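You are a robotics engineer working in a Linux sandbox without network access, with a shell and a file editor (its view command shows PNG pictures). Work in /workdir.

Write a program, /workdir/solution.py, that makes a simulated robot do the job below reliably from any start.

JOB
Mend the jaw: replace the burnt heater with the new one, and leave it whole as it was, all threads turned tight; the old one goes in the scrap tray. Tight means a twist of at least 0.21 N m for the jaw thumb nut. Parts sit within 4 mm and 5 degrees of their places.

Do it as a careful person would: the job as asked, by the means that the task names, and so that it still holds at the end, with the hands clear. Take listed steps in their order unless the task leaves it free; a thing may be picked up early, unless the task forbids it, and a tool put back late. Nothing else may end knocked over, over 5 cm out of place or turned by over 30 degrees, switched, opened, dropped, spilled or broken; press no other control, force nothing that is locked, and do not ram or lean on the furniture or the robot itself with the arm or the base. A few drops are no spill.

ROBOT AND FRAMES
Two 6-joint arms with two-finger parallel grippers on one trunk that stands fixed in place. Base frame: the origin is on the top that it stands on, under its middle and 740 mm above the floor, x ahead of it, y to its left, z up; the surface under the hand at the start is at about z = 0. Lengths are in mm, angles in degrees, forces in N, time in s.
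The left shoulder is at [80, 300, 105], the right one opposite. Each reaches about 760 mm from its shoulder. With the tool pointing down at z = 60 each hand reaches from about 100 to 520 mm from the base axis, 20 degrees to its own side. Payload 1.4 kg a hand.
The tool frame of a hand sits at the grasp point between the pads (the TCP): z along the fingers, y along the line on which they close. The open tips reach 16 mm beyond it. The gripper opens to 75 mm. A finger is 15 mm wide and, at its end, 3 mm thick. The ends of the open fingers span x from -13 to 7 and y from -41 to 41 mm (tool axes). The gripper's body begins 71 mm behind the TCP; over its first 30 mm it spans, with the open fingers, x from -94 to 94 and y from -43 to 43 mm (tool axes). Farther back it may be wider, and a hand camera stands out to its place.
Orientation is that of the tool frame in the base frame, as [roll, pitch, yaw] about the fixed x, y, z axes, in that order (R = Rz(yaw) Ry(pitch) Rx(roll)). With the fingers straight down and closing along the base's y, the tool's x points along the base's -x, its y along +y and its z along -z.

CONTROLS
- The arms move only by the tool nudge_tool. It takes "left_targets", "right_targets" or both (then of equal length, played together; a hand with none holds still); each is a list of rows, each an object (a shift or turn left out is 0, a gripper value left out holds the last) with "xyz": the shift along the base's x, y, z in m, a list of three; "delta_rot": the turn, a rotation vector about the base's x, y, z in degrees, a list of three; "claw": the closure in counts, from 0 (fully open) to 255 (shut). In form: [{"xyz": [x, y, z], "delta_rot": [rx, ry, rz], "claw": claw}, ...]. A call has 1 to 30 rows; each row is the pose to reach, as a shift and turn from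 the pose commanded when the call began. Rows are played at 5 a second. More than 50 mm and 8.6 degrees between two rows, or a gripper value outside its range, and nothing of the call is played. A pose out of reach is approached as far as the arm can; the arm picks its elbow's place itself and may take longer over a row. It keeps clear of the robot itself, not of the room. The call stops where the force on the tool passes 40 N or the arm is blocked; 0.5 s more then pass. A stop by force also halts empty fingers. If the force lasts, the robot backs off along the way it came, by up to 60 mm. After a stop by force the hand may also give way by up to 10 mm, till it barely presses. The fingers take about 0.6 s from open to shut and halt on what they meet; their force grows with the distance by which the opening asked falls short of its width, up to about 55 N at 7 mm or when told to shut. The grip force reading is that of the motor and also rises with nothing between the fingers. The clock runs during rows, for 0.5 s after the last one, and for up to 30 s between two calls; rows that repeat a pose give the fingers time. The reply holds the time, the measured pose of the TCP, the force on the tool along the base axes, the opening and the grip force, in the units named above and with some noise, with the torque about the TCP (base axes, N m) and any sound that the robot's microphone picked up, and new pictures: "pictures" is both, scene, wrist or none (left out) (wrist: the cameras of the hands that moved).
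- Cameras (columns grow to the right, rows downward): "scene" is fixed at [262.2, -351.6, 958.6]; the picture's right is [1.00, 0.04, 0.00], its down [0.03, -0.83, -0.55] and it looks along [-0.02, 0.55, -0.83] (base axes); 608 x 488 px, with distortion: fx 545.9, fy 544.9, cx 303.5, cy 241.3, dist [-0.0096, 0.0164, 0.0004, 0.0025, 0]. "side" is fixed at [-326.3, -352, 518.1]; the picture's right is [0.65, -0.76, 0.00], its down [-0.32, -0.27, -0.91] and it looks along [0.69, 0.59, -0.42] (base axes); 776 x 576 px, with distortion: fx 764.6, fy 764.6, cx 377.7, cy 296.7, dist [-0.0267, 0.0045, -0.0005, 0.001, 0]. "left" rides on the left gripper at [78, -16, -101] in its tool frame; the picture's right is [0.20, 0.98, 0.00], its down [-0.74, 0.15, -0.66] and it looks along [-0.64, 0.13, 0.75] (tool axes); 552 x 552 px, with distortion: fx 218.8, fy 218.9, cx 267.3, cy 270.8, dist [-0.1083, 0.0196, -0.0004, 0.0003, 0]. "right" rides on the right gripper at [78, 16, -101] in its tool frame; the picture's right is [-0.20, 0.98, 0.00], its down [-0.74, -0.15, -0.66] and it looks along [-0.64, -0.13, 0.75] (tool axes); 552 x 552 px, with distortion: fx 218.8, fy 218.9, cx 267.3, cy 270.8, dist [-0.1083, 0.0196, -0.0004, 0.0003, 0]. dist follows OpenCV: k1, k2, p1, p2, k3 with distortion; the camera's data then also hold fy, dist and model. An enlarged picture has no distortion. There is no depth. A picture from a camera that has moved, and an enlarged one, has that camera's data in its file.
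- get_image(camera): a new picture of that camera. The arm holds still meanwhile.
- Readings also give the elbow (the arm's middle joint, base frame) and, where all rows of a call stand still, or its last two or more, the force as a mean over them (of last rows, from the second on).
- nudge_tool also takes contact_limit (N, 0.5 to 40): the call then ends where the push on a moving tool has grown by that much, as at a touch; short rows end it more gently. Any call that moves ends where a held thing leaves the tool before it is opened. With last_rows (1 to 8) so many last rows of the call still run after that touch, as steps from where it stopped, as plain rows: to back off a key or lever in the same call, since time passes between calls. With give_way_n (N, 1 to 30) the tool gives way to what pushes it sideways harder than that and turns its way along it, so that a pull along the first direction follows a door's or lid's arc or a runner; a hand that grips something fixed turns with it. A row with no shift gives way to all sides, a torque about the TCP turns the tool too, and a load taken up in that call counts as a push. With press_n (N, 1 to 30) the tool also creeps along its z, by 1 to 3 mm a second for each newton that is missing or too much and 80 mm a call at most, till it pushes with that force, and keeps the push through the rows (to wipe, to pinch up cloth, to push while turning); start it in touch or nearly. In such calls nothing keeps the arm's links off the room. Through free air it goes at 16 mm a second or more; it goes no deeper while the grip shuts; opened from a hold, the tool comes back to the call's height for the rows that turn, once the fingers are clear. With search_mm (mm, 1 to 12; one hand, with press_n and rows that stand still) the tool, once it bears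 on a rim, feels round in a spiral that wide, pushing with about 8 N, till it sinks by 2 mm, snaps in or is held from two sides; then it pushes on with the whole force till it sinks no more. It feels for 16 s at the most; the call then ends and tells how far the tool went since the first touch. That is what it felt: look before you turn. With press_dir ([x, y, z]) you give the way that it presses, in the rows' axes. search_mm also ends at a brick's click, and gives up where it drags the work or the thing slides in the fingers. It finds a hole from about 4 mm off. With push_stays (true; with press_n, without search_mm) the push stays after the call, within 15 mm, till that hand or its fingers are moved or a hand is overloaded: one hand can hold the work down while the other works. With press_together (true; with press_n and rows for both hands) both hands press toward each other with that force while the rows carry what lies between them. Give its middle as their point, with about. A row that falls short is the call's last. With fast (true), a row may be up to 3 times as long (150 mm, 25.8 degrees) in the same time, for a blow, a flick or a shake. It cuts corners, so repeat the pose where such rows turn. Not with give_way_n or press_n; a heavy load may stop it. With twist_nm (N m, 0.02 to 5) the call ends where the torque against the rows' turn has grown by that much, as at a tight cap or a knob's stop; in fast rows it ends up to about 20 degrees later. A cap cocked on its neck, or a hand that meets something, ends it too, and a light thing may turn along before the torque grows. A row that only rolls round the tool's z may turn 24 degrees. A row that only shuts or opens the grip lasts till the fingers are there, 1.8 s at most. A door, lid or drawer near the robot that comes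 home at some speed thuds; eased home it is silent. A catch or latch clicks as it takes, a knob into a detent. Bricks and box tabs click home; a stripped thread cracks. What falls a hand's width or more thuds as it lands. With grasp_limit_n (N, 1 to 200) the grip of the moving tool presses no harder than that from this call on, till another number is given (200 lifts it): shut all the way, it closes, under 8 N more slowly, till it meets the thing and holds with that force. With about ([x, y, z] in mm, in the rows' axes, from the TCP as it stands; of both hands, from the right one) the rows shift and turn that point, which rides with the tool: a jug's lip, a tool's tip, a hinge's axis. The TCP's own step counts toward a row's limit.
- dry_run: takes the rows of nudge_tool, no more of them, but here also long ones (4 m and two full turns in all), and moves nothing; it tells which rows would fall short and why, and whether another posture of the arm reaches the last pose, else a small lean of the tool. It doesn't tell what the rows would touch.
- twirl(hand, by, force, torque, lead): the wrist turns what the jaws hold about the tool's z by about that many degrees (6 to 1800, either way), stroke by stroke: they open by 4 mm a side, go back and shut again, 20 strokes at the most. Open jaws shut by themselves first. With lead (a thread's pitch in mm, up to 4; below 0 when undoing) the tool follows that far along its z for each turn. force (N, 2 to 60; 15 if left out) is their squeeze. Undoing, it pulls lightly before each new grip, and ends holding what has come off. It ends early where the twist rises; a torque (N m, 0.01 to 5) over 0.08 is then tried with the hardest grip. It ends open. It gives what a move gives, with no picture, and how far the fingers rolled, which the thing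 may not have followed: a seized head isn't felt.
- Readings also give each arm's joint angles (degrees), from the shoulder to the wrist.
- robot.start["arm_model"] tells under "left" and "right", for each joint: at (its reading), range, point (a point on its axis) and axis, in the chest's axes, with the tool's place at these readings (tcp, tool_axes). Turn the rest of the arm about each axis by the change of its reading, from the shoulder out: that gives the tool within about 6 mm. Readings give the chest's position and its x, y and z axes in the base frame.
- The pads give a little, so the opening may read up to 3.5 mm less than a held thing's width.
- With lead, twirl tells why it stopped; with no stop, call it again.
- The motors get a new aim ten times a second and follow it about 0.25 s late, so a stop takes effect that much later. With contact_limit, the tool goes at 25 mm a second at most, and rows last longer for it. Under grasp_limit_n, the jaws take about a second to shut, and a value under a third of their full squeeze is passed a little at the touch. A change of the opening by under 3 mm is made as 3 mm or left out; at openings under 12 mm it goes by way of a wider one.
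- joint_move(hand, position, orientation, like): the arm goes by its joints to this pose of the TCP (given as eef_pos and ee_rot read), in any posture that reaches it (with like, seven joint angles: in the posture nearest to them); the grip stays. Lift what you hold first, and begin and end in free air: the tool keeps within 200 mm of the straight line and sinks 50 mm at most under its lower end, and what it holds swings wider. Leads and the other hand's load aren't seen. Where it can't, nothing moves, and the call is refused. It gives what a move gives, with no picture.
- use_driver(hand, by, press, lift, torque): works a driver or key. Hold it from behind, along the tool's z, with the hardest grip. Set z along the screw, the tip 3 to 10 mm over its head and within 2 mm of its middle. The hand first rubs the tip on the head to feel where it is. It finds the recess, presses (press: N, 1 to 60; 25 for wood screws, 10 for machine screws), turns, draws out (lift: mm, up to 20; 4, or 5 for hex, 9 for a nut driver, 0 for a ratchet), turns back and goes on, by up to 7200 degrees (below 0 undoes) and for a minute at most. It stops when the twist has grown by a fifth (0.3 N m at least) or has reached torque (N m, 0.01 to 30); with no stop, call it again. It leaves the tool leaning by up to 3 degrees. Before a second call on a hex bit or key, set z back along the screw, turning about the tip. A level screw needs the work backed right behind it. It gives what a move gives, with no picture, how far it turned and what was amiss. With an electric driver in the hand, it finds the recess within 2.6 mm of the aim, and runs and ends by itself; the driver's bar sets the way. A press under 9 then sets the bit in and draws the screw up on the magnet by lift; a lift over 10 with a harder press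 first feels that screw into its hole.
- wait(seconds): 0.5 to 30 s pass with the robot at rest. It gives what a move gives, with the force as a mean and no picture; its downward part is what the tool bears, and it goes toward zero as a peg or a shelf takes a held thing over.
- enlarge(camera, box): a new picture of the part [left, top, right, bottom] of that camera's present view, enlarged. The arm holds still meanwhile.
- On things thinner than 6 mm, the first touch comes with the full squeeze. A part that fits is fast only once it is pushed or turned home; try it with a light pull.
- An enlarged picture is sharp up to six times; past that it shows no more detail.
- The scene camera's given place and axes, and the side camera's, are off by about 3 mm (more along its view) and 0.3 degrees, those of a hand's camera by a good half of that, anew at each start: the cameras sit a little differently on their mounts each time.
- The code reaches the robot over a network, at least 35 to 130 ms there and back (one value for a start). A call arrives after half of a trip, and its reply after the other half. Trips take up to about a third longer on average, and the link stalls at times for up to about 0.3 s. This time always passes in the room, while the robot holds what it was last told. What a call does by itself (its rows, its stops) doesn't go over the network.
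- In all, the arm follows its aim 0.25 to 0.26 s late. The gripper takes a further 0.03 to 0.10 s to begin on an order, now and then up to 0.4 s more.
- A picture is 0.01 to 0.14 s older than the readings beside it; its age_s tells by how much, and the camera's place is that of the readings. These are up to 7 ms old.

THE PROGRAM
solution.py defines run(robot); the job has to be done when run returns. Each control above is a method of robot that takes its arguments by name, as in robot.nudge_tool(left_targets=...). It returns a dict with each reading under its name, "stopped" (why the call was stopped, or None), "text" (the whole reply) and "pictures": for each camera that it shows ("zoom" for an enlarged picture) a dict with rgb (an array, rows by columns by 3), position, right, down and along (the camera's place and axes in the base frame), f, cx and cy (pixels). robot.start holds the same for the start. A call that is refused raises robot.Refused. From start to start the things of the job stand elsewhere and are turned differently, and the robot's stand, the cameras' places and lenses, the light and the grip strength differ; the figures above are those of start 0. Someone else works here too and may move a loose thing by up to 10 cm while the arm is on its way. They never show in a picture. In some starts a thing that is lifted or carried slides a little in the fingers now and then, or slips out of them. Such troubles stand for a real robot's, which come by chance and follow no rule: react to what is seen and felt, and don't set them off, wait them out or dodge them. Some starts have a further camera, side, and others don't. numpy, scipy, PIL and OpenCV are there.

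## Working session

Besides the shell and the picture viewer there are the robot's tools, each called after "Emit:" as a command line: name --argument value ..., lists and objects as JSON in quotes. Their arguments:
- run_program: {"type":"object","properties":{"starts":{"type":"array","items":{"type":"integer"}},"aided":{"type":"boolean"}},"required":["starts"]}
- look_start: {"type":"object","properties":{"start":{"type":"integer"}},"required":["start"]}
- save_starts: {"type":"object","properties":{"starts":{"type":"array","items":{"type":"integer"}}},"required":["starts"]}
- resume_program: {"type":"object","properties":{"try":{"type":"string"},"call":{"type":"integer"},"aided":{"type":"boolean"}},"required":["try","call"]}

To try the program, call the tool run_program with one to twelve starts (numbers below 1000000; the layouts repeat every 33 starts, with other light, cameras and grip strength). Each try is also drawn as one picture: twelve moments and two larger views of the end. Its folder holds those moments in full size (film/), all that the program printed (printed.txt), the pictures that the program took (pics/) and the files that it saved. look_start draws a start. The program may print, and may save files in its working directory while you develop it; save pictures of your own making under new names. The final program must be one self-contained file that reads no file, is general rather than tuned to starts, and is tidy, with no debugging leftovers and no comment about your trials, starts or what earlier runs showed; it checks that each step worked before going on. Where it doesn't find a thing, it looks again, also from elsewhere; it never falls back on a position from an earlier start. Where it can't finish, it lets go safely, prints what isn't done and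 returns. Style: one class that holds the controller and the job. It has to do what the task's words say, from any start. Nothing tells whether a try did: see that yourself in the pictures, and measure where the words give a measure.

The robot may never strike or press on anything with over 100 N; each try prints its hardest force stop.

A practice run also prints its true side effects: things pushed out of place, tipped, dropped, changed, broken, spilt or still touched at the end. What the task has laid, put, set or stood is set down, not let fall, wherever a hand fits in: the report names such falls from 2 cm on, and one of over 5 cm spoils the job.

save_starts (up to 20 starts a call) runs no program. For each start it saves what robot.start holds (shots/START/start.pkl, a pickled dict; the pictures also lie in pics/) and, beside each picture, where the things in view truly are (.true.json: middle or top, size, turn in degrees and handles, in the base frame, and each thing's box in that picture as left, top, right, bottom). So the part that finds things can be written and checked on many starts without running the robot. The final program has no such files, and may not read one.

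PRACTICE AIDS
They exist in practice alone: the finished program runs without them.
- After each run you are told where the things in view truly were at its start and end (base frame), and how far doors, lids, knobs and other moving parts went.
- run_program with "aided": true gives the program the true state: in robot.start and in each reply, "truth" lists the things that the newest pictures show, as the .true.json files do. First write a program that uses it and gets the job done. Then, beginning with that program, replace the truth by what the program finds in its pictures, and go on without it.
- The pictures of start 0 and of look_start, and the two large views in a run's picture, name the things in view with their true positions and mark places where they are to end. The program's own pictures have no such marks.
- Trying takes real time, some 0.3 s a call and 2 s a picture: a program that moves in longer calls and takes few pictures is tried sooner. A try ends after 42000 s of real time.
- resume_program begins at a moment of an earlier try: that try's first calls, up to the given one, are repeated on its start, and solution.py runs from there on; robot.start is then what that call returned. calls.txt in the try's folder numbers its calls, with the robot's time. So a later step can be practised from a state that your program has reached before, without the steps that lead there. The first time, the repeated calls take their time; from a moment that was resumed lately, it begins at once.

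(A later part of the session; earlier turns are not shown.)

```bash
cd /workdir && for s in 41 46 47 51; do echo "== $s"; grep -n -E "TRUTH|cannot|met some|FAIL|STEP|slipped|lost|too many" runs/033_start$s/trace.txt | cut -c1-220 | tail -32; done
```

```text
== 41
881:    TRUTH ew heater [232. -11.  26.] y90 t90; clamp bar [-15.   4.  65.] y0 t0; thumb nut [-106.  -85.   15.] y137 t0; thumb nut [ 216. -162.   12.] y45 t72; nt heater [12.  4. 50.] y101 t90; crap tray [-285.   -6.  
897:    TRUTH ew heater [232. -11.  26.] y90 t90; clamp bar [-15.   4.  65.] y0 t0; thumb nut [-106.  -85.   15.] y137 t0; thumb nut [ 216. -162.   12.] y45 t72; nt heater [12.  4. 50.] y101 t90; crap tray [-285.   -6.  
911:    TRUTH ew heater [232. -11.  26.] y90 t90; clamp bar [-15.   4.  65.] y0 t0; thumb nut [-106.  -85.   15.] y137 t0; thumb nut [ 216. -162.   12.] y45 t72; nt heater [12.  4. 50.] y101 t90;
925:    TRUTH ew heater [232. -11.  26.] y90 t90; clamp bar [-15.   4.  65.] y0 t0; thumb nut [ 216. -162.   12.] y45 t72; nt heater [12.  4. 50.] y101 t90;
943:    TRUTH ew heater [232. -11.  26.] y90 t90; clamp bar [-15.   4.  65.] y0 t0; thumb nut [-106.  -85.   15.] y137 t0; thumb nut [ 216. -162.   12.] y45 t72; nt heater [12.  4. 50.] y101 t90;
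958:    TRUTH ew heater [232. -11.  26.] y90 t90; clamp bar [-15.   4.  65.] y0 t0; thumb nut [-106.  -85.   15.] y137 t0; thumb nut [ 216. -162.   12.] y45 t72; nt heater [12.  4. 50.] y101 t90;
975:    TRUTH ew heater [232. -11.  26.] y90 t90; clamp bar [-15.   4.  65.] y0 t0; thumb nut [-106.  -85.   15.] y137 t0; thumb nut [ 216. -162.   12.] y45 t72; nt heater [12.  4. 50.] y101 t90;
990:    TRUTH ew heater [232. -11.  26.] y90 t90; clamp bar [-15.   4.  65.] y0 t0; thumb nut [-106.  -85.   15.] y137 t0; thumb nut [ 216. -162.   12.] y45 t72; nt heater [12.  4. 50.] y101 t90;
1005:    TRUTH ew heater [232. -11.  26.] y90 t90; clamp bar [-15.   4.  65.] y0 t0; thumb nut [-106.  -85.   15.] y137 t0; thumb nut [ 216. -162.   12.] y45 t72; nt heater [12.  4. 50.] y101 t90;
1021:    TRUTH ew heater [232. -11.  26.] y90 t90; clamp bar [-15.   4.  65.] y0 t0; thumb nut [-106.  -85.   15.] y137 t0; thumb nut [ 216. -162.   12.] y45 t72; nt heater [12.  4. 50.] y101 t90;
1035:    TRUTH ew heater [232. -11.  26.] y90 t90; clamp bar [-15.   4.  65.] y0 t0; thumb nut [-106.  -85.   15.] y137 t0; thumb nut [ 216. -162.   12.] y45 t72; nt heater [12.  4. 50.] y101 t90;
1062:PRINT the hand met something
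1073:    TRUTH ew heater [232. -11.  26.] y90 t90; clamp bar [-15.   4.  65.] y0 t0; thumb nut [-106.  -85.   15.] y137 t0; thumb nut [ 216. -162.   12.] y45 t72; nt heater [12.  4. 50.] y101 t90;
1085:    TRUTH ew heater [232. -11.  26.] y90 t90; clamp bar [-15.   4.  65.] y0 t0; thumb nut [-106.  -85.   15.] y137 t0; thumb nut [ 216. -162.   12.] y45 t72; nt heater [12.  4. 50.] y101 t90;
1099:    TRUTH ew heater [232. -11.  26.] y90 t90; clamp bar [-15.   4.  65.] y0 t0; thumb nut [-106.  -85.   15.] y137 t0; thumb nut [ 216. -162.   12.] y45 t72; nt heater [12.  4. 50.] y101 t90;
1114:    TRUTH ew heater [232. -11.  26.] y90 t90; clamp bar [-15.   4.  65.] y0 t0; thumb nut [-106.  -85.   15.] y137 t0; thumb nut [ 216. -162.   12.] y45 t72; nt heater [12.  4. 50.] y101 t90; crap tray [-285.   -6. 
1128:    TRUTH ew heater [232. -11.  26.] y90 t90; clamp bar [-15.   4.  65.] y0 t0; thumb nut [-106.  -85.   15.] y137 t0; thumb nut [ 216. -162.   12.] y45 t72; nt heater [12.  4. 50.] y101 t90; crap tray [-285.   -6. 
1142:    TRUTH ew heater [232. -11.  26.] y90 t90; clamp bar [-15.   4.  65.] y0 t0; thumb nut [-106.  -85.   15.] y137 t0; thumb nut [ 216. -162.   12.] y45 t72; nt heater [12.  4. 50.] y101 t90; crap tray [-285.   -6. 
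1156:    TRUTH ew heater [232. -11.  26.] y90 t90; clamp bar [-15.   4.  65.] y0 t0; thumb nut [-106.  -85.   15.] y137 t0; thumb nut [ 216. -162.   12.] y45 t72; nt heater [12.  4. 50.] y101 t90;
1172:    TRUTH ew heater [232. -11.  26.] y90 t90; clamp bar [-15.   4.  65.] y0 t0; thumb nut [ 216. -162.   12.] y45 t72; nt heater [12.  4. 50.] y101 t90;
1188:    TRUTH ew heater [232. -11.  26.] y90 t90; clamp bar [-15.   4.  65.] y0 t0; thumb nut [-106.  -85.   15.] y137 t0; thumb nut [ 216. -162.   12.] y45 t72; nt heater [12.  4. 50.] y101 t90;
1203:    TRUTH ew heater [232. -11.  26.] y90 t90; clamp bar [-15.   4.  65.] y0 t0; thumb nut [-106.  -85.   15.] y137 t0; thumb nut [ 216. -162.   12.] y45 t72; nt heater [12.  4. 50.] y101 t90;
1220:    TRUTH ew heater [232. -11.  26.] y90 t90; clamp bar [-15.   4.  65.] y0 t0; thumb nut [-106.  -85.   15.] y137 t0; thumb nut [ 216. -162.   12.] y45 t72; nt heater [12.  4. 50.] y101 t90;
1237:    TRUTH ew heater [232. -11.  26.] y90 t90; clamp bar [-15.   4.  65.] y0 t0; thumb nut [-106.  -85.   15.] y137 t0; thumb nut [ 216. -162.   12.] y45 t72; nt heater [12.  4. 50.] y101 t90;
1252:    TRUTH ew heater [232. -11.  26.] y90 t90; clamp bar [-15.   4.  65.] y0 t0; thumb nut [-106.  -85.   15.] y137 t0; thumb nut [ 216. -162.   12.] y45 t72; nt heater [12.  4. 50.] y101 t90;
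1268:    TRUTH ew heater [232. -11.  26.] y90 t90; clamp bar [-15.   4.  65.] y0 t0; thumb nut [-106.  -85.   15.] y137 t0; thumb nut [ 216. -162.   12.] y45 t72; nt heater [12.  4. 50.] y101 t90;
1284:    TRUTH ew heater [232. -11.  26.] y90 t90; clamp bar [-15.   4.  65.] y0 t0; thumb nut [-106.  -85.   15.] y137 t0; thumb nut [ 216. -162.   12.] y45 t72; nt heater [12.  4. 50.] y101 t90;
1318:PRINT the fingers met something above the first nut
1343:    raise RuntimeError(f'too many mishaps with the {name}')
1344:RuntimeError: too many mishaps with the first nut
1351:    raise RuntimeError(f'too many mishaps with the {name}')
1352:RuntimeError: too many mishaps with the first nut
== 46
1683:    TRUTH ew heater [249. -17.  26.] y90 t90; clamp bar [ 2. -3. 65.] y0 t0; thumb nut [-87. -92.  15.] y-120 t0; thumb nut [  79. -238.   15.] y-70 t180; nt heater [28. -2. 50.] y90 t90; crap tray [-268.  -13.   18
1695:    TRUTH ew heater [249. -17.  26.] y90 t90; clamp bar [ 2. -3. 65.] y0 t0; thumb nut [-87. -92.  15.] y-120 t0; thumb nut [  79. -238.   15.] y-70 t180; nt heater [28. -2. 50.] y90 t90; crap tray [-268.  -13.   18
1703:    TRUTH ew heater [249. -17.  26.] y90 t90; clamp bar [ 2. -3. 65.] y0 t0; thumb nut [-87. -92.  15.] y-120 t0; thumb nut [  79. -238.   15.] y-70 t180; nt heater [28. -2. 50.] y90 t90; crap tray [-268.  -13.   18
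1721:    TRUTH ew heater [249. -17.  26.] y90 t90; clamp bar [ 2. -3. 65.] y0 t0; thumb nut [-87. -92.  15.] y-120 t0; thumb nut [  79. -238.   15.] y-70 t180; nt heater [28. -2. 50.] y90 t90;
1730:    TRUTH ew heater [249. -17.  26.] y90 t90; clamp bar [ 2. -3. 65.] y0 t0; thumb nut [-87. -92.  15.] y-120 t0; thumb nut [  79. -238.   15.] y-70 t180; nt heater [28. -2. 50.] y90 t90;
1738:    TRUTH ew heater [249. -17.  26.] y90 t90; clamp bar [ 2. -3. 65.] y0 t0; thumb nut [-87. -92.  15.] y-120 t0; thumb nut [  79. -238.   15.] y-70 t180; nt heater [28. -2. 50.] y90 t90;
1752:    TRUTH ew heater [249. -17.  26.] y90 t90; clamp bar [ 2. -3. 65.] y0 t0; thumb nut [-87. -92.  15.] y-120 t0; thumb nut [  79. -238.   15.] y-70 t180; nt heater [28. -2. 50.] y90 t90; crap tray [-268.  -13.   18
1764:    TRUTH ew heater [249. -17.  26.] y90 t90; clamp bar [ 2. -3. 65.] y0 t0; thumb nut [-87. -92.  15.] y-120 t0; thumb nut [  79. -238.   15.] y-70 t180; nt heater [28. -2. 50.] y90 t90; crap tray [-268.  -13.   18
1772:    TRUTH ew heater [249. -17.  26.] y90 t90; clamp bar [ 2. -3. 65.] y0 t0; thumb nut [-87. -92.  15.] y-120 t0; thumb nut [  79. -238.   15.] y-70 t180; nt heater [28. -2. 50.] y90 t90; crap tray [-268.  -13.   18
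1793:    TRUTH ew heater [249. -17.  26.] y90 t90; clamp bar [ 2. -3. 65.] y0 t0; thumb nut [-87. -92.  15.] y-120 t0; thumb nut [  79. -238.   15.] y-70 t180; nt heater [28. -2. 50.] y90 t90; crap tray [-268.  -13.   18
1806:    TRUTH ew heater [249. -17.  26.] y90 t90; clamp bar [ 2. -3. 65.] y0 t0; thumb nut [-87. -92.  15.] y-120 t0; thumb nut [  79. -238.   15.] y-70 t180; nt heater [28. -2. 50.] y90 t90; crap tray [-268.  -13.   18
1814:    TRUTH ew heater [249. -17.  26.] y90 t90; clamp bar [ 2. -3. 65.] y0 t0; thumb nut [-87. -92.  15.] y-120 t0; thumb nut [  79. -238.   15.] y-70 t180; nt heater [28. -2. 50.] y90 t90; crap tray [-268.  -13.   18
1827:PRINT the first nut lies where the hand cannot take it
1839:    TRUTH ew heater [249. -17.  26.] y90 t90; clamp bar [ 2. -3. 65.] y0 t0; thumb nut [-87. -92.  15.] y-120 t0; thumb nut [  79. -238.   15.] y-70 t180; nt heater [28. -2. 50.] y90 t90; crap tray [-268.  -13.   18
1853:    TRUTH ew heater [249. -17.  26.] y90 t90; clamp bar [ 2. -3. 65.] y0 t0; thumb nut [-87. -92.  15.] y-120 t0; thumb nut [  79. -238.   15.] y-70 t180; nt heater [28. -2. 50.] y90 t90; crap tray [-268.  -13.   18
1862:    TRUTH ew heater [249. -17.  26.] y90 t90; clamp bar [ 2. -3. 65.] y0 t0; thumb nut [-87. -92.  15.] y-120 t0; thumb nut [  79. -238.   15.] y-70 t180; nt heater [28. -2. 50.] y90 t90; crap tray [-268.  -13.   18
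1882:    TRUTH ew heater [249. -17.  26.] y90 t90; clamp bar [ 2. -3. 65.] y0 t0; thumb nut [-87. -92.  15.] y-120 t0; thumb nut [  79. -238.   15.] y-70 t180; nt heater [28. -2. 50.] y90 t90;
1893:    TRUTH ew heater [249. -17.  26.] y90 t90; clamp bar [ 2. -3. 65.] y0 t0; thumb nut [-87. -92.  15.] y-120 t0; thumb nut [  79. -238.   15.] y-70 t180; nt heater [28. -2. 50.] y90 t90;
1901:    TRUTH ew heater [249. -17.  26.] y90 t90; clamp bar [ 2. -3. 65.] y0 t0; thumb nut [-87. -92.  15.] y-120 t0; thumb nut [  79. -238.   15.] y-70 t180; nt heater [28. -2. 50.] y90 t90;
1917:    TRUTH ew heater [249. -17.  26.] y90 t90; clamp bar [ 2. -3. 65.] y0 t0; thumb nut [-87. -92.  15.] y-120 t0; thumb nut [  79. -238.   15.] y-70 t180; nt heater [28. -2. 50.] y90 t90; crap tray [-268.  -13.   18
1930:    TRUTH ew heater [249. -17.  26.] y90 t90; clamp bar [ 2. -3. 65.] y0 t0; thumb nut [-87. -92.  15.] y-120 t0; thumb nut [  79. -238.   15.] y-70 t180; nt heater [28. -2. 50.] y90 t90; crap tray [-268.  -13.   18
1938:    TRUTH ew heater [249. -17.  26.] y90 t90; clamp bar [ 2. -3. 65.] y0 t0; thumb nut [-87. -92.  15.] y-120 t0; thumb nut [  79. -238.   15.] y-70 t180; nt heater [28. -2. 50.] y90 t90; crap tray [-268.  -13.   18
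1959:    TRUTH ew heater [249. -17.  26.] y90 t90; clamp bar [ 2. -3. 65.] y0 t0; thumb nut [-87. -92.  15.] y-120 t0; thumb nut [  79. -238.   15.] y-70 t180; nt heater [28. -2. 50.] y90 t90; crap tray [-268.  -13.   18
1973:    TRUTH ew heater [249. -17.  26.] y90 t90; clamp bar [ 2. -3. 65.] y0 t0; thumb nut [-87. -92.  15.] y-120 t0; thumb nut [  79. -238.   15.] y-70 t180; nt heater [28. -2. 50.] y90 t90; crap tray [-268.  -13.   18
1982:    TRUTH ew heater [249. -17.  26.] y90 t90; clamp bar [ 2. -3. 65.] y0 t0; thumb nut [-87. -92.  15.] y-120 t0; thumb nut [  79. -238.   15.] y-70 t180; nt heater [28. -2. 50.] y90 t90; crap tray [-268.  -13.   18
1996:    TRUTH ew heater [249. -17.  26.] y90 t90; clamp bar [ 2. -3. 65.] y0 t0; thumb nut [-87. -92.  15.] y-120 t0; thumb nut [  79. -238.   15.] y-70 t180; nt heater [28. -2. 50.] y90 t90; crap tray [-268.  -13.   18
2009:    TRUTH ew heater [249. -17.  26.] y90 t90; clamp bar [ 2. -3. 65.] y0 t0; thumb nut [-87. -92.  15.] y-120 t0; thumb nut [  79. -238.   15.] y-70 t180; nt heater [28. -2. 50.] y90 t90; crap tray [-268.  -13.   18
2018:    TRUTH ew heater [249. -17.  26.] y90 t90; clamp bar [ 2. -3. 65.] y0 t0; thumb nut [-87. -92.  15.] y-120 t0; thumb nut [  79. -238.   15.] y-70 t180; nt heater [28. -2. 50.] y90 t90; crap tray [-268.  -13.   18
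2051:    raise RuntimeError(f'too many mishaps with the {name}')
2052:RuntimeError: too many mishaps with the first nut
2059:    raise RuntimeError(f'too many mishaps with the {name}')
2060:RuntimeError: too many mishaps with the first nut
== 47
2341:    TRUTH ew heater [249. -11.  26.] y90 t90; clamp bar [ 3.  4. 65.] y0 t0; thumb nut [ 58. -75.  12.] y153 t72; thumb nut [ 95. -83.  15.] y-67 t0; nt heater [28.  4. 50.] y101 t90; crap tray [-267.   -6.   18.] y
2356:    TRUTH ew heater [249. -11.  26.] y90 t90; clamp bar [ 3.  4. 65.] y0 t0; thumb nut [ 58. -75.  12.] y153 t72; thumb nut [ 95. -83.  15.] y-67 t0; nt heater [28.  4. 50.] y101 t90; crap tray [-267.   -6.   18.] y
2374:    TRUTH ew heater [249. -11.  26.] y90 t90; clamp bar [ 3.  4. 65.] y0 t0; thumb nut [ 58. -75.  12.] y153 t72; thumb nut [ 95. -83.  15.] y-67 t0; nt heater [28.  4. 50.] y101 t90; crap tray [-267.   -6.   18.] y
2389:    TRUTH ew heater [249. -11.  26.] y90 t90; clamp bar [ 3.  4. 65.] y0 t0; thumb nut [ 58. -75.  12.] y153 t72; thumb nut [ 95. -83.  15.] y-67 t0; nt heater [28.  4. 50.] y101 t90; crap tray [-267.   -6.   18.] y
2403:    TRUTH ew heater [249. -11.  26.] y90 t90; clamp bar [ 3.  4. 65.] y0 t0; thumb nut [ 58. -75.  12.] y153 t72; thumb nut [ 95. -83.  15.] y-67 t0; nt heater [28.  4. 50.] y101 t90; crap tray [-267.   -6.   18.] y
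2419:    TRUTH ew heater [249. -11.  26.] y90 t90; clamp bar [ 3.  4. 65.] y0 t0; thumb nut [ 58. -75.  12.] y153 t72; thumb nut [ 95. -83.  15.] y-67 t0; nt heater [28.  4. 50.] y101 t90; crap tray [-267.   -6.   18.] y
2429:    TRUTH ew heater [249. -11.  26.] y90 t90; clamp bar [ 3.  4. 65.] y0 t0; thumb nut [ 58. -75.  12.] y153 t72; thumb nut [ 95. -83.  15.] y-67 t0; nt heater [28.  4. 50.] y101 t90; crap tray [-267.   -6.   18.] y
2441:    TRUTH ew heater [249. -11.  26.] y90 t90; clamp bar [ 3.  4. 65.] y0 t0; thumb nut [ 58. -75.  12.] y153 t72; thumb nut [ 95. -83.  15.] y-67 t0; nt heater [28.  4. 50.] y101 t90; crap tray [-267.   -6.   18.] y
2457:    TRUTH ew heater [249. -11.  26.] y90 t90; clamp bar [ 3.  4. 65.] y0 t0; thumb nut [ 58. -75.  12.] y153 t72; thumb nut [ 95. -83.  15.] y-67 t0; nt heater [28.  4. 50.] y101 t90; crap tray [-267.   -6.   18.] y
2469:    TRUTH ew heater [249. -11.  26.] y90 t90; clamp bar [ 3.  4. 65.] y0 t0; thumb nut [ 58. -75.  12.] y153 t72; thumb nut [ 95. -83.  15.] y-67 t0; nt heater [28.  4. 50.] y101 t90; crap tray [-267.   -6.   18.] y
2485:    TRUTH ew heater [249. -11.  26.] y90 t90; clamp bar [ 3.  4. 65.] y0 t0; thumb nut [ 58. -75.  12.] y153 t72; thumb nut [ 95. -83.  15.] y-67 t0; nt heater [28.  4. 50.] y101 t90; crap tray [-267.   -6.   18.] y
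2502:PRINT the second nut lies where the hand cannot take it
2513:    TRUTH ew heater [249. -11.  26.] y90 t90; clamp bar [ 3.  4. 65.] y0 t0; thumb nut [ 58. -75.  12.] y153 t72; thumb nut [ 95. -83.  15.] y-67 t0; crap tray [-267.   -6.   18.] y2 t0;
2522:    TRUTH ew heater [249. -11.  26.] y90 t90; clamp bar [ 3.  4. 65.] y0 t0; thumb nut [ 58. -75.  12.] y153 t72; thumb nut [ 95. -83.  15.] y-67 t0; nt heater [28.  4. 50.] y101 t90; crap tray [-267.   -6.   18.] y
2537:    TRUTH ew heater [249. -11.  26.] y90 t90; clamp bar [ 3.  4. 65.] y0 t0; thumb nut [ 58. -75.  12.] y153 t72; thumb nut [ 95. -83.  15.] y-67 t0; nt heater [28.  4. 50.] y101 t90; crap tray [-267.   -6.   18.] y
2554:    TRUTH ew heater [249. -11.  26.] y90 t90; clamp bar [ 3.  4. 65.] y0 t0; thumb nut [ 58. -75.  12.] y153 t72; thumb nut [ 95. -83.  15.] y-67 t0; nt heater [28.  4. 50.] y101 t90; crap tray [-267.   -6.   18.] y
2570:    TRUTH ew heater [249. -11.  26.] y90 t90; clamp bar [ 3.  4. 65.] y0 t0; thumb nut [ 58. -75.  12.] y153 t72; thumb nut [ 95. -83.  15.] y-67 t0; nt heater [28.  4. 50.] y101 t90; crap tray [-267.   -6.   18.] y
2586:    TRUTH ew heater [249. -11.  26.] y90 t90; clamp bar [ 3.  4. 65.] y0 t0; thumb nut [ 58. -75.  12.] y153 t72; thumb nut [ 95. -83.  15.] y-67 t0; nt heater [28.  4. 50.] y101 t90; crap tray [-267.   -6.   18.] y
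2602:    TRUTH ew heater [249. -11.  26.] y90 t90; clamp bar [ 3.  4. 65.] y0 t0; thumb nut [ 58. -75.  12.] y153 t72; thumb nut [ 95. -83.  15.] y-67 t0; nt heater [28.  4. 50.] y101 t90; crap tray [-267.   -6.   18.] y
2614:    TRUTH ew heater [249. -11.  26.] y90 t90; clamp bar [ 3.  4. 65.] y0 t0; thumb nut [ 58. -75.  12.] y153 t72; thumb nut [ 95. -83.  15.] y-67 t0; nt heater [28.  4. 50.] y101 t90; crap tray [-267.   -6.   18.] y
2628:    TRUTH ew heater [249. -11.  26.] y90 t90; clamp bar [ 3.  4. 65.] y0 t0; thumb nut [ 58. -75.  12.] y153 t72; thumb nut [ 95. -83.  15.] y-67 t0; nt heater [28.  4. 50.] y101 t90; crap tray [-267.   -6.   18.] y
2644:    TRUTH ew heater [249. -11.  26.] y90 t90; clamp bar [ 3.  4. 65.] y0 t0; thumb nut [ 58. -75.  12.] y153 t72; thumb nut [ 95. -83.  15.] y-67 t0; nt heater [28.  4. 50.] y101 t90; crap tray [-267.   -6.   18.] y
2656:    TRUTH ew heater [249. -11.  26.] y90 t90; clamp bar [ 3.  4. 65.] y0 t0; thumb nut [ 58. -75.  12.] y153 t72; thumb nut [ 95. -83.  15.] y-67 t0; nt heater [28.  4. 50.] y101 t90; crap tray [-267.   -6.   18.] y
2672:    TRUTH ew heater [249. -11.  26.] y90 t90; clamp bar [ 3.  4. 65.] y0 t0; thumb nut [ 58. -75.  12.] y153 t72; thumb nut [ 95. -83.  15.] y-67 t0; nt heater [28.  4. 50.] y101 t90; crap tray [-267.   -6.   18.] y
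2690:    TRUTH ew heater [249. -11.  26.] y90 t90; clamp bar [ 3.  4. 65.] y0 t0; thumb nut [ 58. -75.  12.] y153 t72; thumb nut [ 95. -83.  15.] y-67 t0; crap tray [-267.   -6.   18.] y2 t0;
2704:    TRUTH ew heater [249. -11.  26.] y90 t90; clamp bar [ 3.  4. 65.] y0 t0; thumb nut [ 58. -75.  12.] y153 t72; thumb nut [ 95. -83.  15.] y-67 t0; nt heater [28.  4. 50.] y101 t90; crap tray [-267.   -6.   18.] y
2716:    TRUTH ew heater [249. -11.  26.] y90 t90; clamp bar [ 3.  4. 65.] y0 t0; thumb nut [ 58. -75.  12.] y153 t72; thumb nut [ 95. -83.  15.] y-67 t0; nt heater [28.  4. 50.] y101 t90; crap tray [-267.   -6.   18.] y
2733:PRINT the second nut lies where the hand cannot take it
2745:    raise RuntimeError(f'too many mishaps with the {name}')
2746:RuntimeError: too many mishaps with the second nut
2753:    raise RuntimeError(f'too many mishaps with the {name}')
2754:RuntimeError: too many mishaps with the second nut
== 51
2173:    TRUTH ew heater [246. -12.  26.] y90 t90; clamp bar [-0.  5. 65.] y-0 t0; thumb nut [-120. -109.   15.] y170 t0; thumb nut [ 277. -323.   14.] y-40 t90; nt heater [25.  5. 50.] y101 t90; crap tray [-270.   -4.  
2189:    TRUTH ew heater [246. -12.  26.] y90 t90; clamp bar [-0.  5. 65.] y-0 t0; thumb nut [-120. -109.   15.] y170 t0; thumb nut [ 277. -323.   14.] y-40 t90; nt heater [25.  5. 50.] y101 t90; crap tray [-270.   -4.  
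2197:    TRUTH ew heater [246. -12.  26.] y90 t90; clamp bar [-0.  5. 65.] y-0 t0; thumb nut [-120. -109.   15.] y170 t0; thumb nut [ 277. -323.   14.] y-40 t90; nt heater [25.  5. 50.] y101 t90; crap tray [-270.   -4.  
2206:    TRUTH ew heater [246. -12.  26.] y90 t90; clamp bar [-0.  5. 65.] y-0 t0; thumb nut [-120. -109.   15.] y170 t0; thumb nut [ 277. -323.   14.] y-40 t90; nt heater [25.  5. 50.] y101 t90; crap tray [-270.   -4.  
2218:    TRUTH ew heater [246. -12.  26.] y90 t90; clamp bar [-0.  5. 65.] y-0 t0; thumb nut [-120. -109.   15.] y170 t0; thumb nut [ 277. -323.   14.] y-40 t90; nt heater [25.  5. 50.] y101 t90; crap tray [-270.   -4.  
2228:    TRUTH ew heater [246. -12.  26.] y90 t90; clamp bar [-0.  5. 65.] y-0 t0; thumb nut [-120. -109.   15.] y170 t0; thumb nut [ 277. -323.   14.] y-40 t90; nt heater [25.  5. 50.] y101 t90; crap tray [-270.   -4.  
2236:    TRUTH ew heater [246. -12.  26.] y90 t90; clamp bar [-0.  5. 65.] y-0 t0; thumb nut [-120. -109.   15.] y170 t0; thumb nut [ 277. -323.   14.] y-40 t90; nt heater [25.  5. 50.] y101 t90; crap tray [-270.   -4.  
2250:    TRUTH ew heater [246. -12.  26.] y90 t90; clamp bar [-0.  5. 65.] y-0 t0; thumb nut [-120. -109.   15.] y170 t0; thumb nut [ 277. -323.   14.] y-40 t90; nt heater [25.  5. 50.] y101 t90; crap tray [-270.   -4.  
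2269:    TRUTH ew heater [246. -12.  26.] y90 t90; clamp bar [-0.  5. 65.] y-0 t0; thumb nut [-120. -109.   15.] y170 t0; thumb nut [ 277. -323.   14.] y-40 t90; nt heater [25.  5. 50.] y101 t90; crap tray [-270.   -4.  
2278:    TRUTH ew heater [246. -12.  26.] y90 t90; clamp bar [-0.  5. 65.] y-0 t0; thumb nut [-120. -109.   15.] y170 t0; thumb nut [ 277. -323.   14.] y-40 t90; nt heater [25.  5. 50.] y101 t90; crap tray [-270.   -4.  
2291:    TRUTH ew heater [246. -12.  26.] y90 t90; clamp bar [-0.  5. 65.] y-0 t0; thumb nut [-120. -109.   15.] y170 t0; thumb nut [ 277. -323.   14.] y-40 t90; nt heater [25.  5. 50.] y101 t90; crap tray [-270.   -4.  
2303:    TRUTH ew heater [246. -12.  26.] y90 t90; clamp bar [-0.  5. 65.] y-0 t0; thumb nut [-120. -109.   15.] y170 t0; thumb nut [ 277. -323.   14.] y-40 t90; nt heater [25.  5. 50.] y101 t90; crap tray [-270.   -4.  
2313:    TRUTH ew heater [246. -12.  26.] y90 t90; clamp bar [-0.  5. 65.] y-0 t0; thumb nut [-120. -109.   15.] y170 t0; thumb nut [ 277. -323.   14.] y-40 t90; nt heater [25.  5. 50.] y101 t90; crap tray [-270.   -4.  
2345:    TRUTH ew heater [246. -12.  26.] y90 t90; clamp bar [-0.  5. 65.] y-0 t0; thumb nut [-120. -109.   15.] y170 t0; thumb nut [ 277. -323.   14.] y-40 t90; nt heater [25.  5. 50.] y101 t90; crap tray [-270.   -4.  
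2355:    TRUTH ew heater [246. -12.  26.] y90 t90; clamp bar [-0.  5. 65.] y-0 t0; thumb nut [-120. -109.   15.] y170 t0; thumb nut [ 277. -323.   14.] y-40 t90; nt heater [25.  5. 50.] y101 t90; crap tray [-270.   -4.  
2364:    TRUTH ew heater [246. -12.  26.] y90 t90; clamp bar [-0.  5. 65.] y-0 t0; thumb nut [-120. -109.   15.] y170 t0; thumb nut [ 277. -323.   14.] y-40 t90; nt heater [25.  5. 50.] y101 t90; crap tray [-270.   -4.  
2376:    TRUTH ew heater [246. -12.  26.] y90 t90; clamp bar [-0.  5. 65.] y-0 t0; thumb nut [-120. -109.   15.] y170 t0; thumb nut [ 277. -323.   14.] y-40 t90; nt heater [25.  5. 50.] y101 t90; crap tray [-270.   -4.  
2384:    TRUTH ew heater [246. -12.  26.] y90 t90; clamp bar [-0.  5. 65.] y-0 t0; thumb nut [-120. -109.   15.] y170 t0; thumb nut [ 277. -323.   14.] y-40 t90; nt heater [25.  5. 50.] y101 t90; crap tray [-270.   -4.  
2392:    TRUTH ew heater [246. -12.  26.] y90 t90; clamp bar [-0.  5. 65.] y-0 t0; thumb nut [-120. -109.   15.] y170 t0; thumb nut [ 277. -323.   14.] y-40 t90; nt heater [25.  5. 50.] y101 t90; crap tray [-270.   -4.  
2408:    TRUTH ew heater [246. -12.  26.] y90 t90; clamp bar [-0.  5. 65.] y-0 t0; thumb nut [-120. -109.   15.] y170 t0; thumb nut [ 277. -323.   14.] y-40 t90; nt heater [25.  5. 50.] y101 t90; crap tray [-270.   -4.  
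2428:    TRUTH ew heater [246. -12.  26.] y90 t90; clamp bar [-0.  5. 65.] y-0 t0; thumb nut [-120. -109.   15.] y170 t0; thumb nut [ 277. -323.   14.] y-40 t90; nt heater [25.  5. 50.] y101 t90; crap tray [-270.   -4.  
2438:    TRUTH ew heater [246. -12.  26.] y90 t90; clamp bar [-0.  5. 65.] y-0 t0; thumb nut [-120. -109.   15.] y170 t0; thumb nut [ 277. -323.   14.] y-40 t90; nt heater [25.  5. 50.] y101 t90; crap tray [-270.   -4.  
2453:    TRUTH ew heater [246. -12.  26.] y90 t90; clamp bar [-0.  5. 65.] y-0 t0; thumb nut [-120. -109.   15.] y170 t0; thumb nut [ 277. -323.   14.] y-40 t90; nt heater [25.  5. 50.] y101 t90; crap tray [-270.   -4.  
2465:    TRUTH ew heater [246. -12.  26.] y90 t90; clamp bar [-0.  5. 65.] y-0 t0; thumb nut [-120. -109.   15.] y170 t0; thumb nut [ 277. -323.   14.] y-40 t90; nt heater [25.  5. 50.] y101 t90; crap tray [-270.   -4.  
2475:    TRUTH ew heater [246. -12.  26.] y90 t90; clamp bar [-0.  5. 65.] y-0 t0; thumb nut [-120. -109.   15.] y170 t0; thumb nut [ 277. -323.   14.] y-40 t90; nt heater [25.  5. 50.] y101 t90; crap tray [-270.   -4.  
2487:    TRUTH ew heater [246. -12.  26.] y90 t90; clamp bar [-0.  5. 65.] y-0 t0; thumb nut [-120. -109.   15.] y170 t0; thumb nut [ 277. -323.   14.] y-40 t90; nt heater [25.  5. 50.] y101 t90; crap tray [-270.   -4.  
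2499:    TRUTH ew heater [246. -12.  26.] y90 t90; clamp bar [-0.  5. 65.] y-0 t0; thumb nut [-120. -109.   15.] y170 t0; thumb nut [ 277. -323.   14.] y-40 t90; nt heater [25.  5. 50.] y101 t90; crap tray [-270.   -4.  
2509:    TRUTH ew heater [246. -12.  26.] y90 t90; clamp bar [-0.  5. 65.] y-0 t0; thumb nut [-120. -109.   15.] y170 t0; thumb nut [ 277. -323.   14.] y-40 t90; nt heater [25.  5. 50.] y101 t90; crap tray [-270.   -4.  
2540:    raise RuntimeError(f'too many mishaps with the {name}')
2541:RuntimeError: too many mishaps with the first nut
2548:    raise RuntimeError(f'too many mishaps with the {name}')
2549:RuntimeError: too many mishaps with the first nut
```

```bash
cd /workdir && cat dev/t_grasp.py dev/t_g3.py; ls runs/033_start51 | head -20; grep -E "^==|found|PRINT|INJECT" runs/033_start51/trace.txt | tail -24 | cut -c1-160
```

```text
from lib import *
def job_of(run,k):
    calls,st=pickle.load(open(glob.glob(f'/workdir/runs/{run}*/ckpt_{k}.pkl')[0],'rb'))
    j=JawMender.__new__(JawMender); vars(j).update(st); j.places["robot"]=np.eye(4); j.tries=0; j.dice=np.random.default_rng(0)
    angles=inverse(j.arm,j.reading)[0]; full=np.zeros(7); full[j.arm.used]=angles
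    j.readings={f'{j.hand}_joint angles':full,f'{j.hand}_gripper_width':34}
    return j
if __name__=='__main__':
    j=job_of('025_start2',4)
    jaw=j.places['jaw']
    j.places['bar']=jaw@pose((-4.54,4.28,54.94),(-10.86,-2.54,-24.58))
    for c,g in BAR_GRIP.grasps:
        T=j.places['bar']@g
        body=placed(union(hand_shape(34),CAMERA),T)
        print(round(c,1),'slant',round(slant(-T[:3,2])),'margin',round(j.aim(T)[1]),round(j.aim(raised(T,30))[1]),{n:round(clearance(body,placed(KINDS[n].shape,P),15)) for n,P in j.places.items() if n!='bar'}, j.awkwardness('bar',T))
from t_grasp import *
j=job_of('031_start6',1); jaw=j.places['jaw']
print(jaw[:3,3],j.hand,j.arm.points[0])
def why(name):
    rows=[]
    for c,g in NUT_GRIP.grasps:
        T=j.places[name]@g
        if slant(-T[:3,2])>=43: continue
        body=placed(union(hand_shape(42),CAMERA),T)
        rows.append((round(c,1),'slant',round(slant(-T[:3,2])),'yaw',round(wrap(heading(j.arm,T)-outward(j.arm,T))),'y',round(T[2,1],2),'margin',round(j.aim(T)[1]),round(j.aim(raised(T,30))[1]),{n:round(v) for n,P in j.places.items() if n!=name and (v:=clearance(body,placed(KINDS[n].shape,P),15))<15},'low',round(body.edges[:,2].min()),'rob',round(clearance(body,ROBOT_BODY,40)),round(j.awkwardness(name,T),1)))
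    for r in rows: print(*r)
for tilt in (72.6,93):
    j.places['first nut']=jaw@pose((72,-56,0),(0,0,-90))@grounded(NUT_SHAPE,(0,tilt,0))
    print(tilt,apply(inv(jaw)@j.places['first nut'],[(0,0,0),(0,0,29)])); why('first nut')
calls.txt
ckpt_2.pkl
ckpt_3.pkl
ckpt_4.pkl
ckpt_5.pkl
film
film.png
fits.pkl
pics
printed.txt
solution.py
trace.txt
 < found J[  78. -163.   13.] yaw 155 slant 91
PRINT    step 4 took 368 tries 4
== 5 there_and_back first nut
INJECT first nut 18 of 33
PRINT the first nut slipped from the fingers
 < found J[  7. -83.  12.] yaw 114 slant 72
PRINT the first nut is not where it was
 < found J[ 22. -32.  18.] yaw 93 slant 73
PRINT the first nut lies where the hand cannot take it
 < found J[ -4. -56.  12.] yaw -142 slant 77
PRINT the first nut lies where the hand cannot take it
 < found J[  7. -81.  12.] yaw 114 slant 71
PRINT the first nut is not where it was
 < found J[ 58. -38.  18.] yaw 94 slant 70
PRINT the first nut lies where the hand cannot take it
 < found J[ 22. -32.  18.] yaw 93 slant 73
PRINT the first nut lies where the hand cannot take it
 < found J[ 22. -32.  18.] yaw 89 slant 73
PRINT the first nut lies where the hand cannot take it
 < found J[65. 79. 12.] yaw 9 slant 72
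PRINT the first nut is not where it was
 < found J[37. 12. 76.] yaw -125 slant 93
PRINT the first nut is not where it was
PRINT ^^^^^^^^^^^^^^^^^^^^^^^^^^^^^^^^^^^^^^^^^^^^^^
```

```bash
cd /workdir && grep -E "^==|found|PRINT|INJECT" runs/033_start41/trace.txt | sed -n '6,40p' | cut -c1-120; sed -n '1285,1318p' runs/033_start41/trace.txt | cut -c1-250
```

```text
PRINT    step 1 took 160 tries 0
== 2 take_off second nut
PRINT    step 2 took 158 tries 0
== 3 there_and_back first nut
INJECT first nut 18 of 30
PRINT the first nut slipped from the fingers
 < found J[ 99. -63.  12.] yaw -22 slant 71
PRINT the first nut slipped from the fingers
 < found J[171. -63.  14.] yaw -16 slant 179
PRINT the first nut is not where it was put
 < found J[ 231. -166.   13.] yaw -52 slant 71
PRINT the fingers met something above the first nut
 < found J[ 231. -165.   13.] yaw -50 slant 71
PRINT the fingers met something above the first nut
 < found J[ 230. -166.   12.] yaw -50 slant 72
PRINT the fingers met something above the first nut
 < found J[ 230. -166.   12.] yaw -50 slant 72
PRINT the hand met something
 < found J[ 230. -166.   12.] yaw -49 slant 71
PRINT the hand met something
 < found J[ 230. -166.   12.] yaw -50 slant 72
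PRINT the fingers met something above the first nut
PRINT the arm was stopped on its way
PRINT ^^^^^^^^^^^^^^^^^^^^^^^^^^^^^^^^^^^^^^^^^^^^^^
    scan 0.45 J[ 138. -128.   16.] yaw 165 slant 0 fit# 367 0.8s
    scan 0.42 J[ 112. -125.   16.] yaw 165 slant 0 fit# 368 8.4s
    scan 0.46 J[307. -20.  16.] yaw -135 slant 0 fit# 369 16.9s
     cand False fit 369 sup 0.53 len 133 like 0.00 shows 0.37 J[284.  -3.  12.] yaw 91 slant 75
    scan 0.31 J[ 223. -156.   16.] yaw -153 slant 0 fit# 370 29.5s
    scan 0.29 J[ 160. -133.   16.] yaw -117 slant 0 fit# 371 42.1s
    scan 0.38 J[  73. -159.   16.] yaw -159 slant 0 fit# 372 53.3s
 < found J[ 230. -166.   12.] yaw -50 slant 72
 > fetch first nut
 > pick first nut
 > choose_grasp first nut
 < grasp [ -5.29   0.    28.28   0.   144.     0.  ] lean 36.000000000000014 0.3s
    1 rows [0. 0. 0. 0. 0. 0.] claw 42  -> #937 t2030.0 J[ 233.2  -149.62  158.61] z[0.91 1.57] yaw -240.6 F[0.4, 0.3, 0.6] Tz -0.01 w41.8 g0.0
 > travel
    way z [159 159 159 159 159 159 159 159 159 159 159 159 159 159 159 159 159 159 158  61]
    30 rows [ -25.28   17.51   -5.11   18.    -29.56 -133.35]   -> #938 t2037.1 J[ 236.93 -169.72  157.69] z[-7.07 21.24] yaw -19.1 F[-0.2, -0.4, 1.1] Tz 0.02 w41.8 g0.1
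    11 rows [  -2.69    5.83 -100.11   21.99  -18.18  -26.18]   -> #939 t2040.0 J[ 234.8  -173.83   72.44] z[-20.06  24.62] yaw -50.2 F[-0.4, 0.2, 0.9] Tz 0.0 w41.8 g0.0 left hand out of reach, approached as far as the arm can: row 11 (row 11: the ar
    1 rows [ -1.76  -1.43 -11.88   0.59  -1.91   1.03]   -> #940 t2040.8 J[ 233.87 -172.66   70.79] z[-20.7   25.05] yaw -50.0 F[-0.8, 0.0, 2.2] Tz 0.03 w41.8 g0.2 left hand out of reach, approached as far as the arm can: row 1 (row 1: the arm would 
    1 rows [ -3.36  -1.33 -10.08   0.53  -1.01   0.78]   -> #941 t2041.6 J[ 233.87 -172.66   70.79] z[-20.74  25.02] yaw -49.9 F[-0.3, 0.0, 1.9] Tz 0.0 w41.8 g0.1 left hand out of reach, approached as far as the arm can: row 1 (row 1: the arm would m
    1 rows [ -3.36  -1.33 -10.08   0.53  -1.01   0.68]   -> #942 t2042.5 J[ 234.56 -170.92   67.97] z[-22.79  26.6 ] yaw -50.5 F[-5.0, 0.3, 9.6] Tz 0.18 w41.5 g0.1
  measure first nut True [fit 373 sup 0.69 len 187 d [-2.48 -1.4   1.8   0.31  1.9   0.02]] like 1.00 shows 1.00 J [ 223.5  -155.83    7.35   29.49   65.24  -43.15] 
    3 rows [ -6.85  -1.74 -27.16  -0.11   4.23   1.16]   -> #945 t2045.1 J[ 235.37 -168.07   64.23] z[-22.34  27.09] yaw -50.7 F[-6.5, -3.8, 15.4] Tz 0.25 w41.5 g0.0 left hand out of reach, approached as far as the arm can: row 2 (row 2: the arm woul
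    3 rows [ -8.24   0.65 -23.65   0.55   4.2    1.29]   -> #946 t2046.3 J[ 249.66 -173.82   31.68] z[-18.8   23.79] yaw -49.4 F[-2.9, -3.9, 5.8] Tz 0.13 w41.5 g0.1
    2 rows [ 6.77  7.73  8.16  1.77 -1.81  0.16]   -> #947 t2047.4 J[ 249.93 -174.48   31.75] z[-18.49  23.84] yaw -49.6 F[-2.2, -4.8, 3.3] Tz 0.1 w41.2 g0.1 left hand out of reach, approached as far as the arm can: row 2 (row 2: the arm would meet t
  measure first nut True [fit 374 sup 0.62 len 184 d [-1.27 -0.12  1.18  0.23  0.19  4.26]] like 1.00 shows 1.00 J [ 224.56 -156.56    7.32   26.67   65.89  -39.63] 
    1 rows [ 6.29  4.94  2.11  2.34 -1.69  4.6 ]   -> #950 t2049.7 J[ 249.93 -174.48   31.65] z[-18.49  23.84] yaw -49.6 F[-1.4, -6.1, 4.1] Tz 0.09 w41.2 g0.0 left hand out of reach, approached as far as the arm can: row 1 (row 1: the arm would meet 
    1 rows [ 6.29  4.94  2.11  2.34 -1.69  4.6 ]   -> #951 t2050.6 J[ 249.93 -174.48   31.65] z[-18.49  23.84] yaw -49.6 F[-1.7, -5.2, 3.1] Tz 0.11 w41.2 g0.0 left hand out of reach, approached as far as the arm can: row 1 (row 1: the arm would meet 
    1 rows [ 6.29  4.94  2.11  2.34 -1.69  4.6 ]   -> #952 t2051.4 J[ 249.92 -174.48   31.64] z[-18.49  23.84] yaw -49.6 F[-1.9, -5.3, 4.1] Tz 0.13 w41.2 g0.0 left hand out of reach, approached as far as the arm can: row 1 (row 1: the arm would meet 
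 > lower 0
    7 rows [ 6.22  5.   -9.94  2.34 -1.69  4.6 ]  {'contact_limit': 6} -> #953 t2052.4 J[ 249.92 -174.48   31.64] z[-18.49  23.84] yaw -49.6 F[-1.6, -6.0, 3.3] Tz 0.13 w41.2 g0.1 left hand out of reach, approached as far as the arm can: row 2 (row 2:
    7 rows [ 6.22  5.   -9.94  2.34 -1.69  4.6 ]  {'contact_limit': 6} -> #954 t2053.8 J[ 249.65 -174.15   31.36] z[-19.29  23.67] yaw -49.4 F[-1.3, -5.2, 5.0] Tz 0.06 w41.2 g0.2 left hand out of reach, approached as far as the arm can: row 3 (row 3:
    6 rows [ 5.72  5.   -9.55  1.63 -1.2   4.41]  {'contact_limit': 6} -> #955 t2054.9 J[ 249.72 -174.08   31.36] z[-19.29  23.67] yaw -49.4 F[-0.3, -5.1, 4.8] Tz 0.06 w41.2 g0.1 left hand out of reach, approached as far as the arm can: row 2 (row 2:
 < short 9.15
PRINT the fingers met something above the first nut
```

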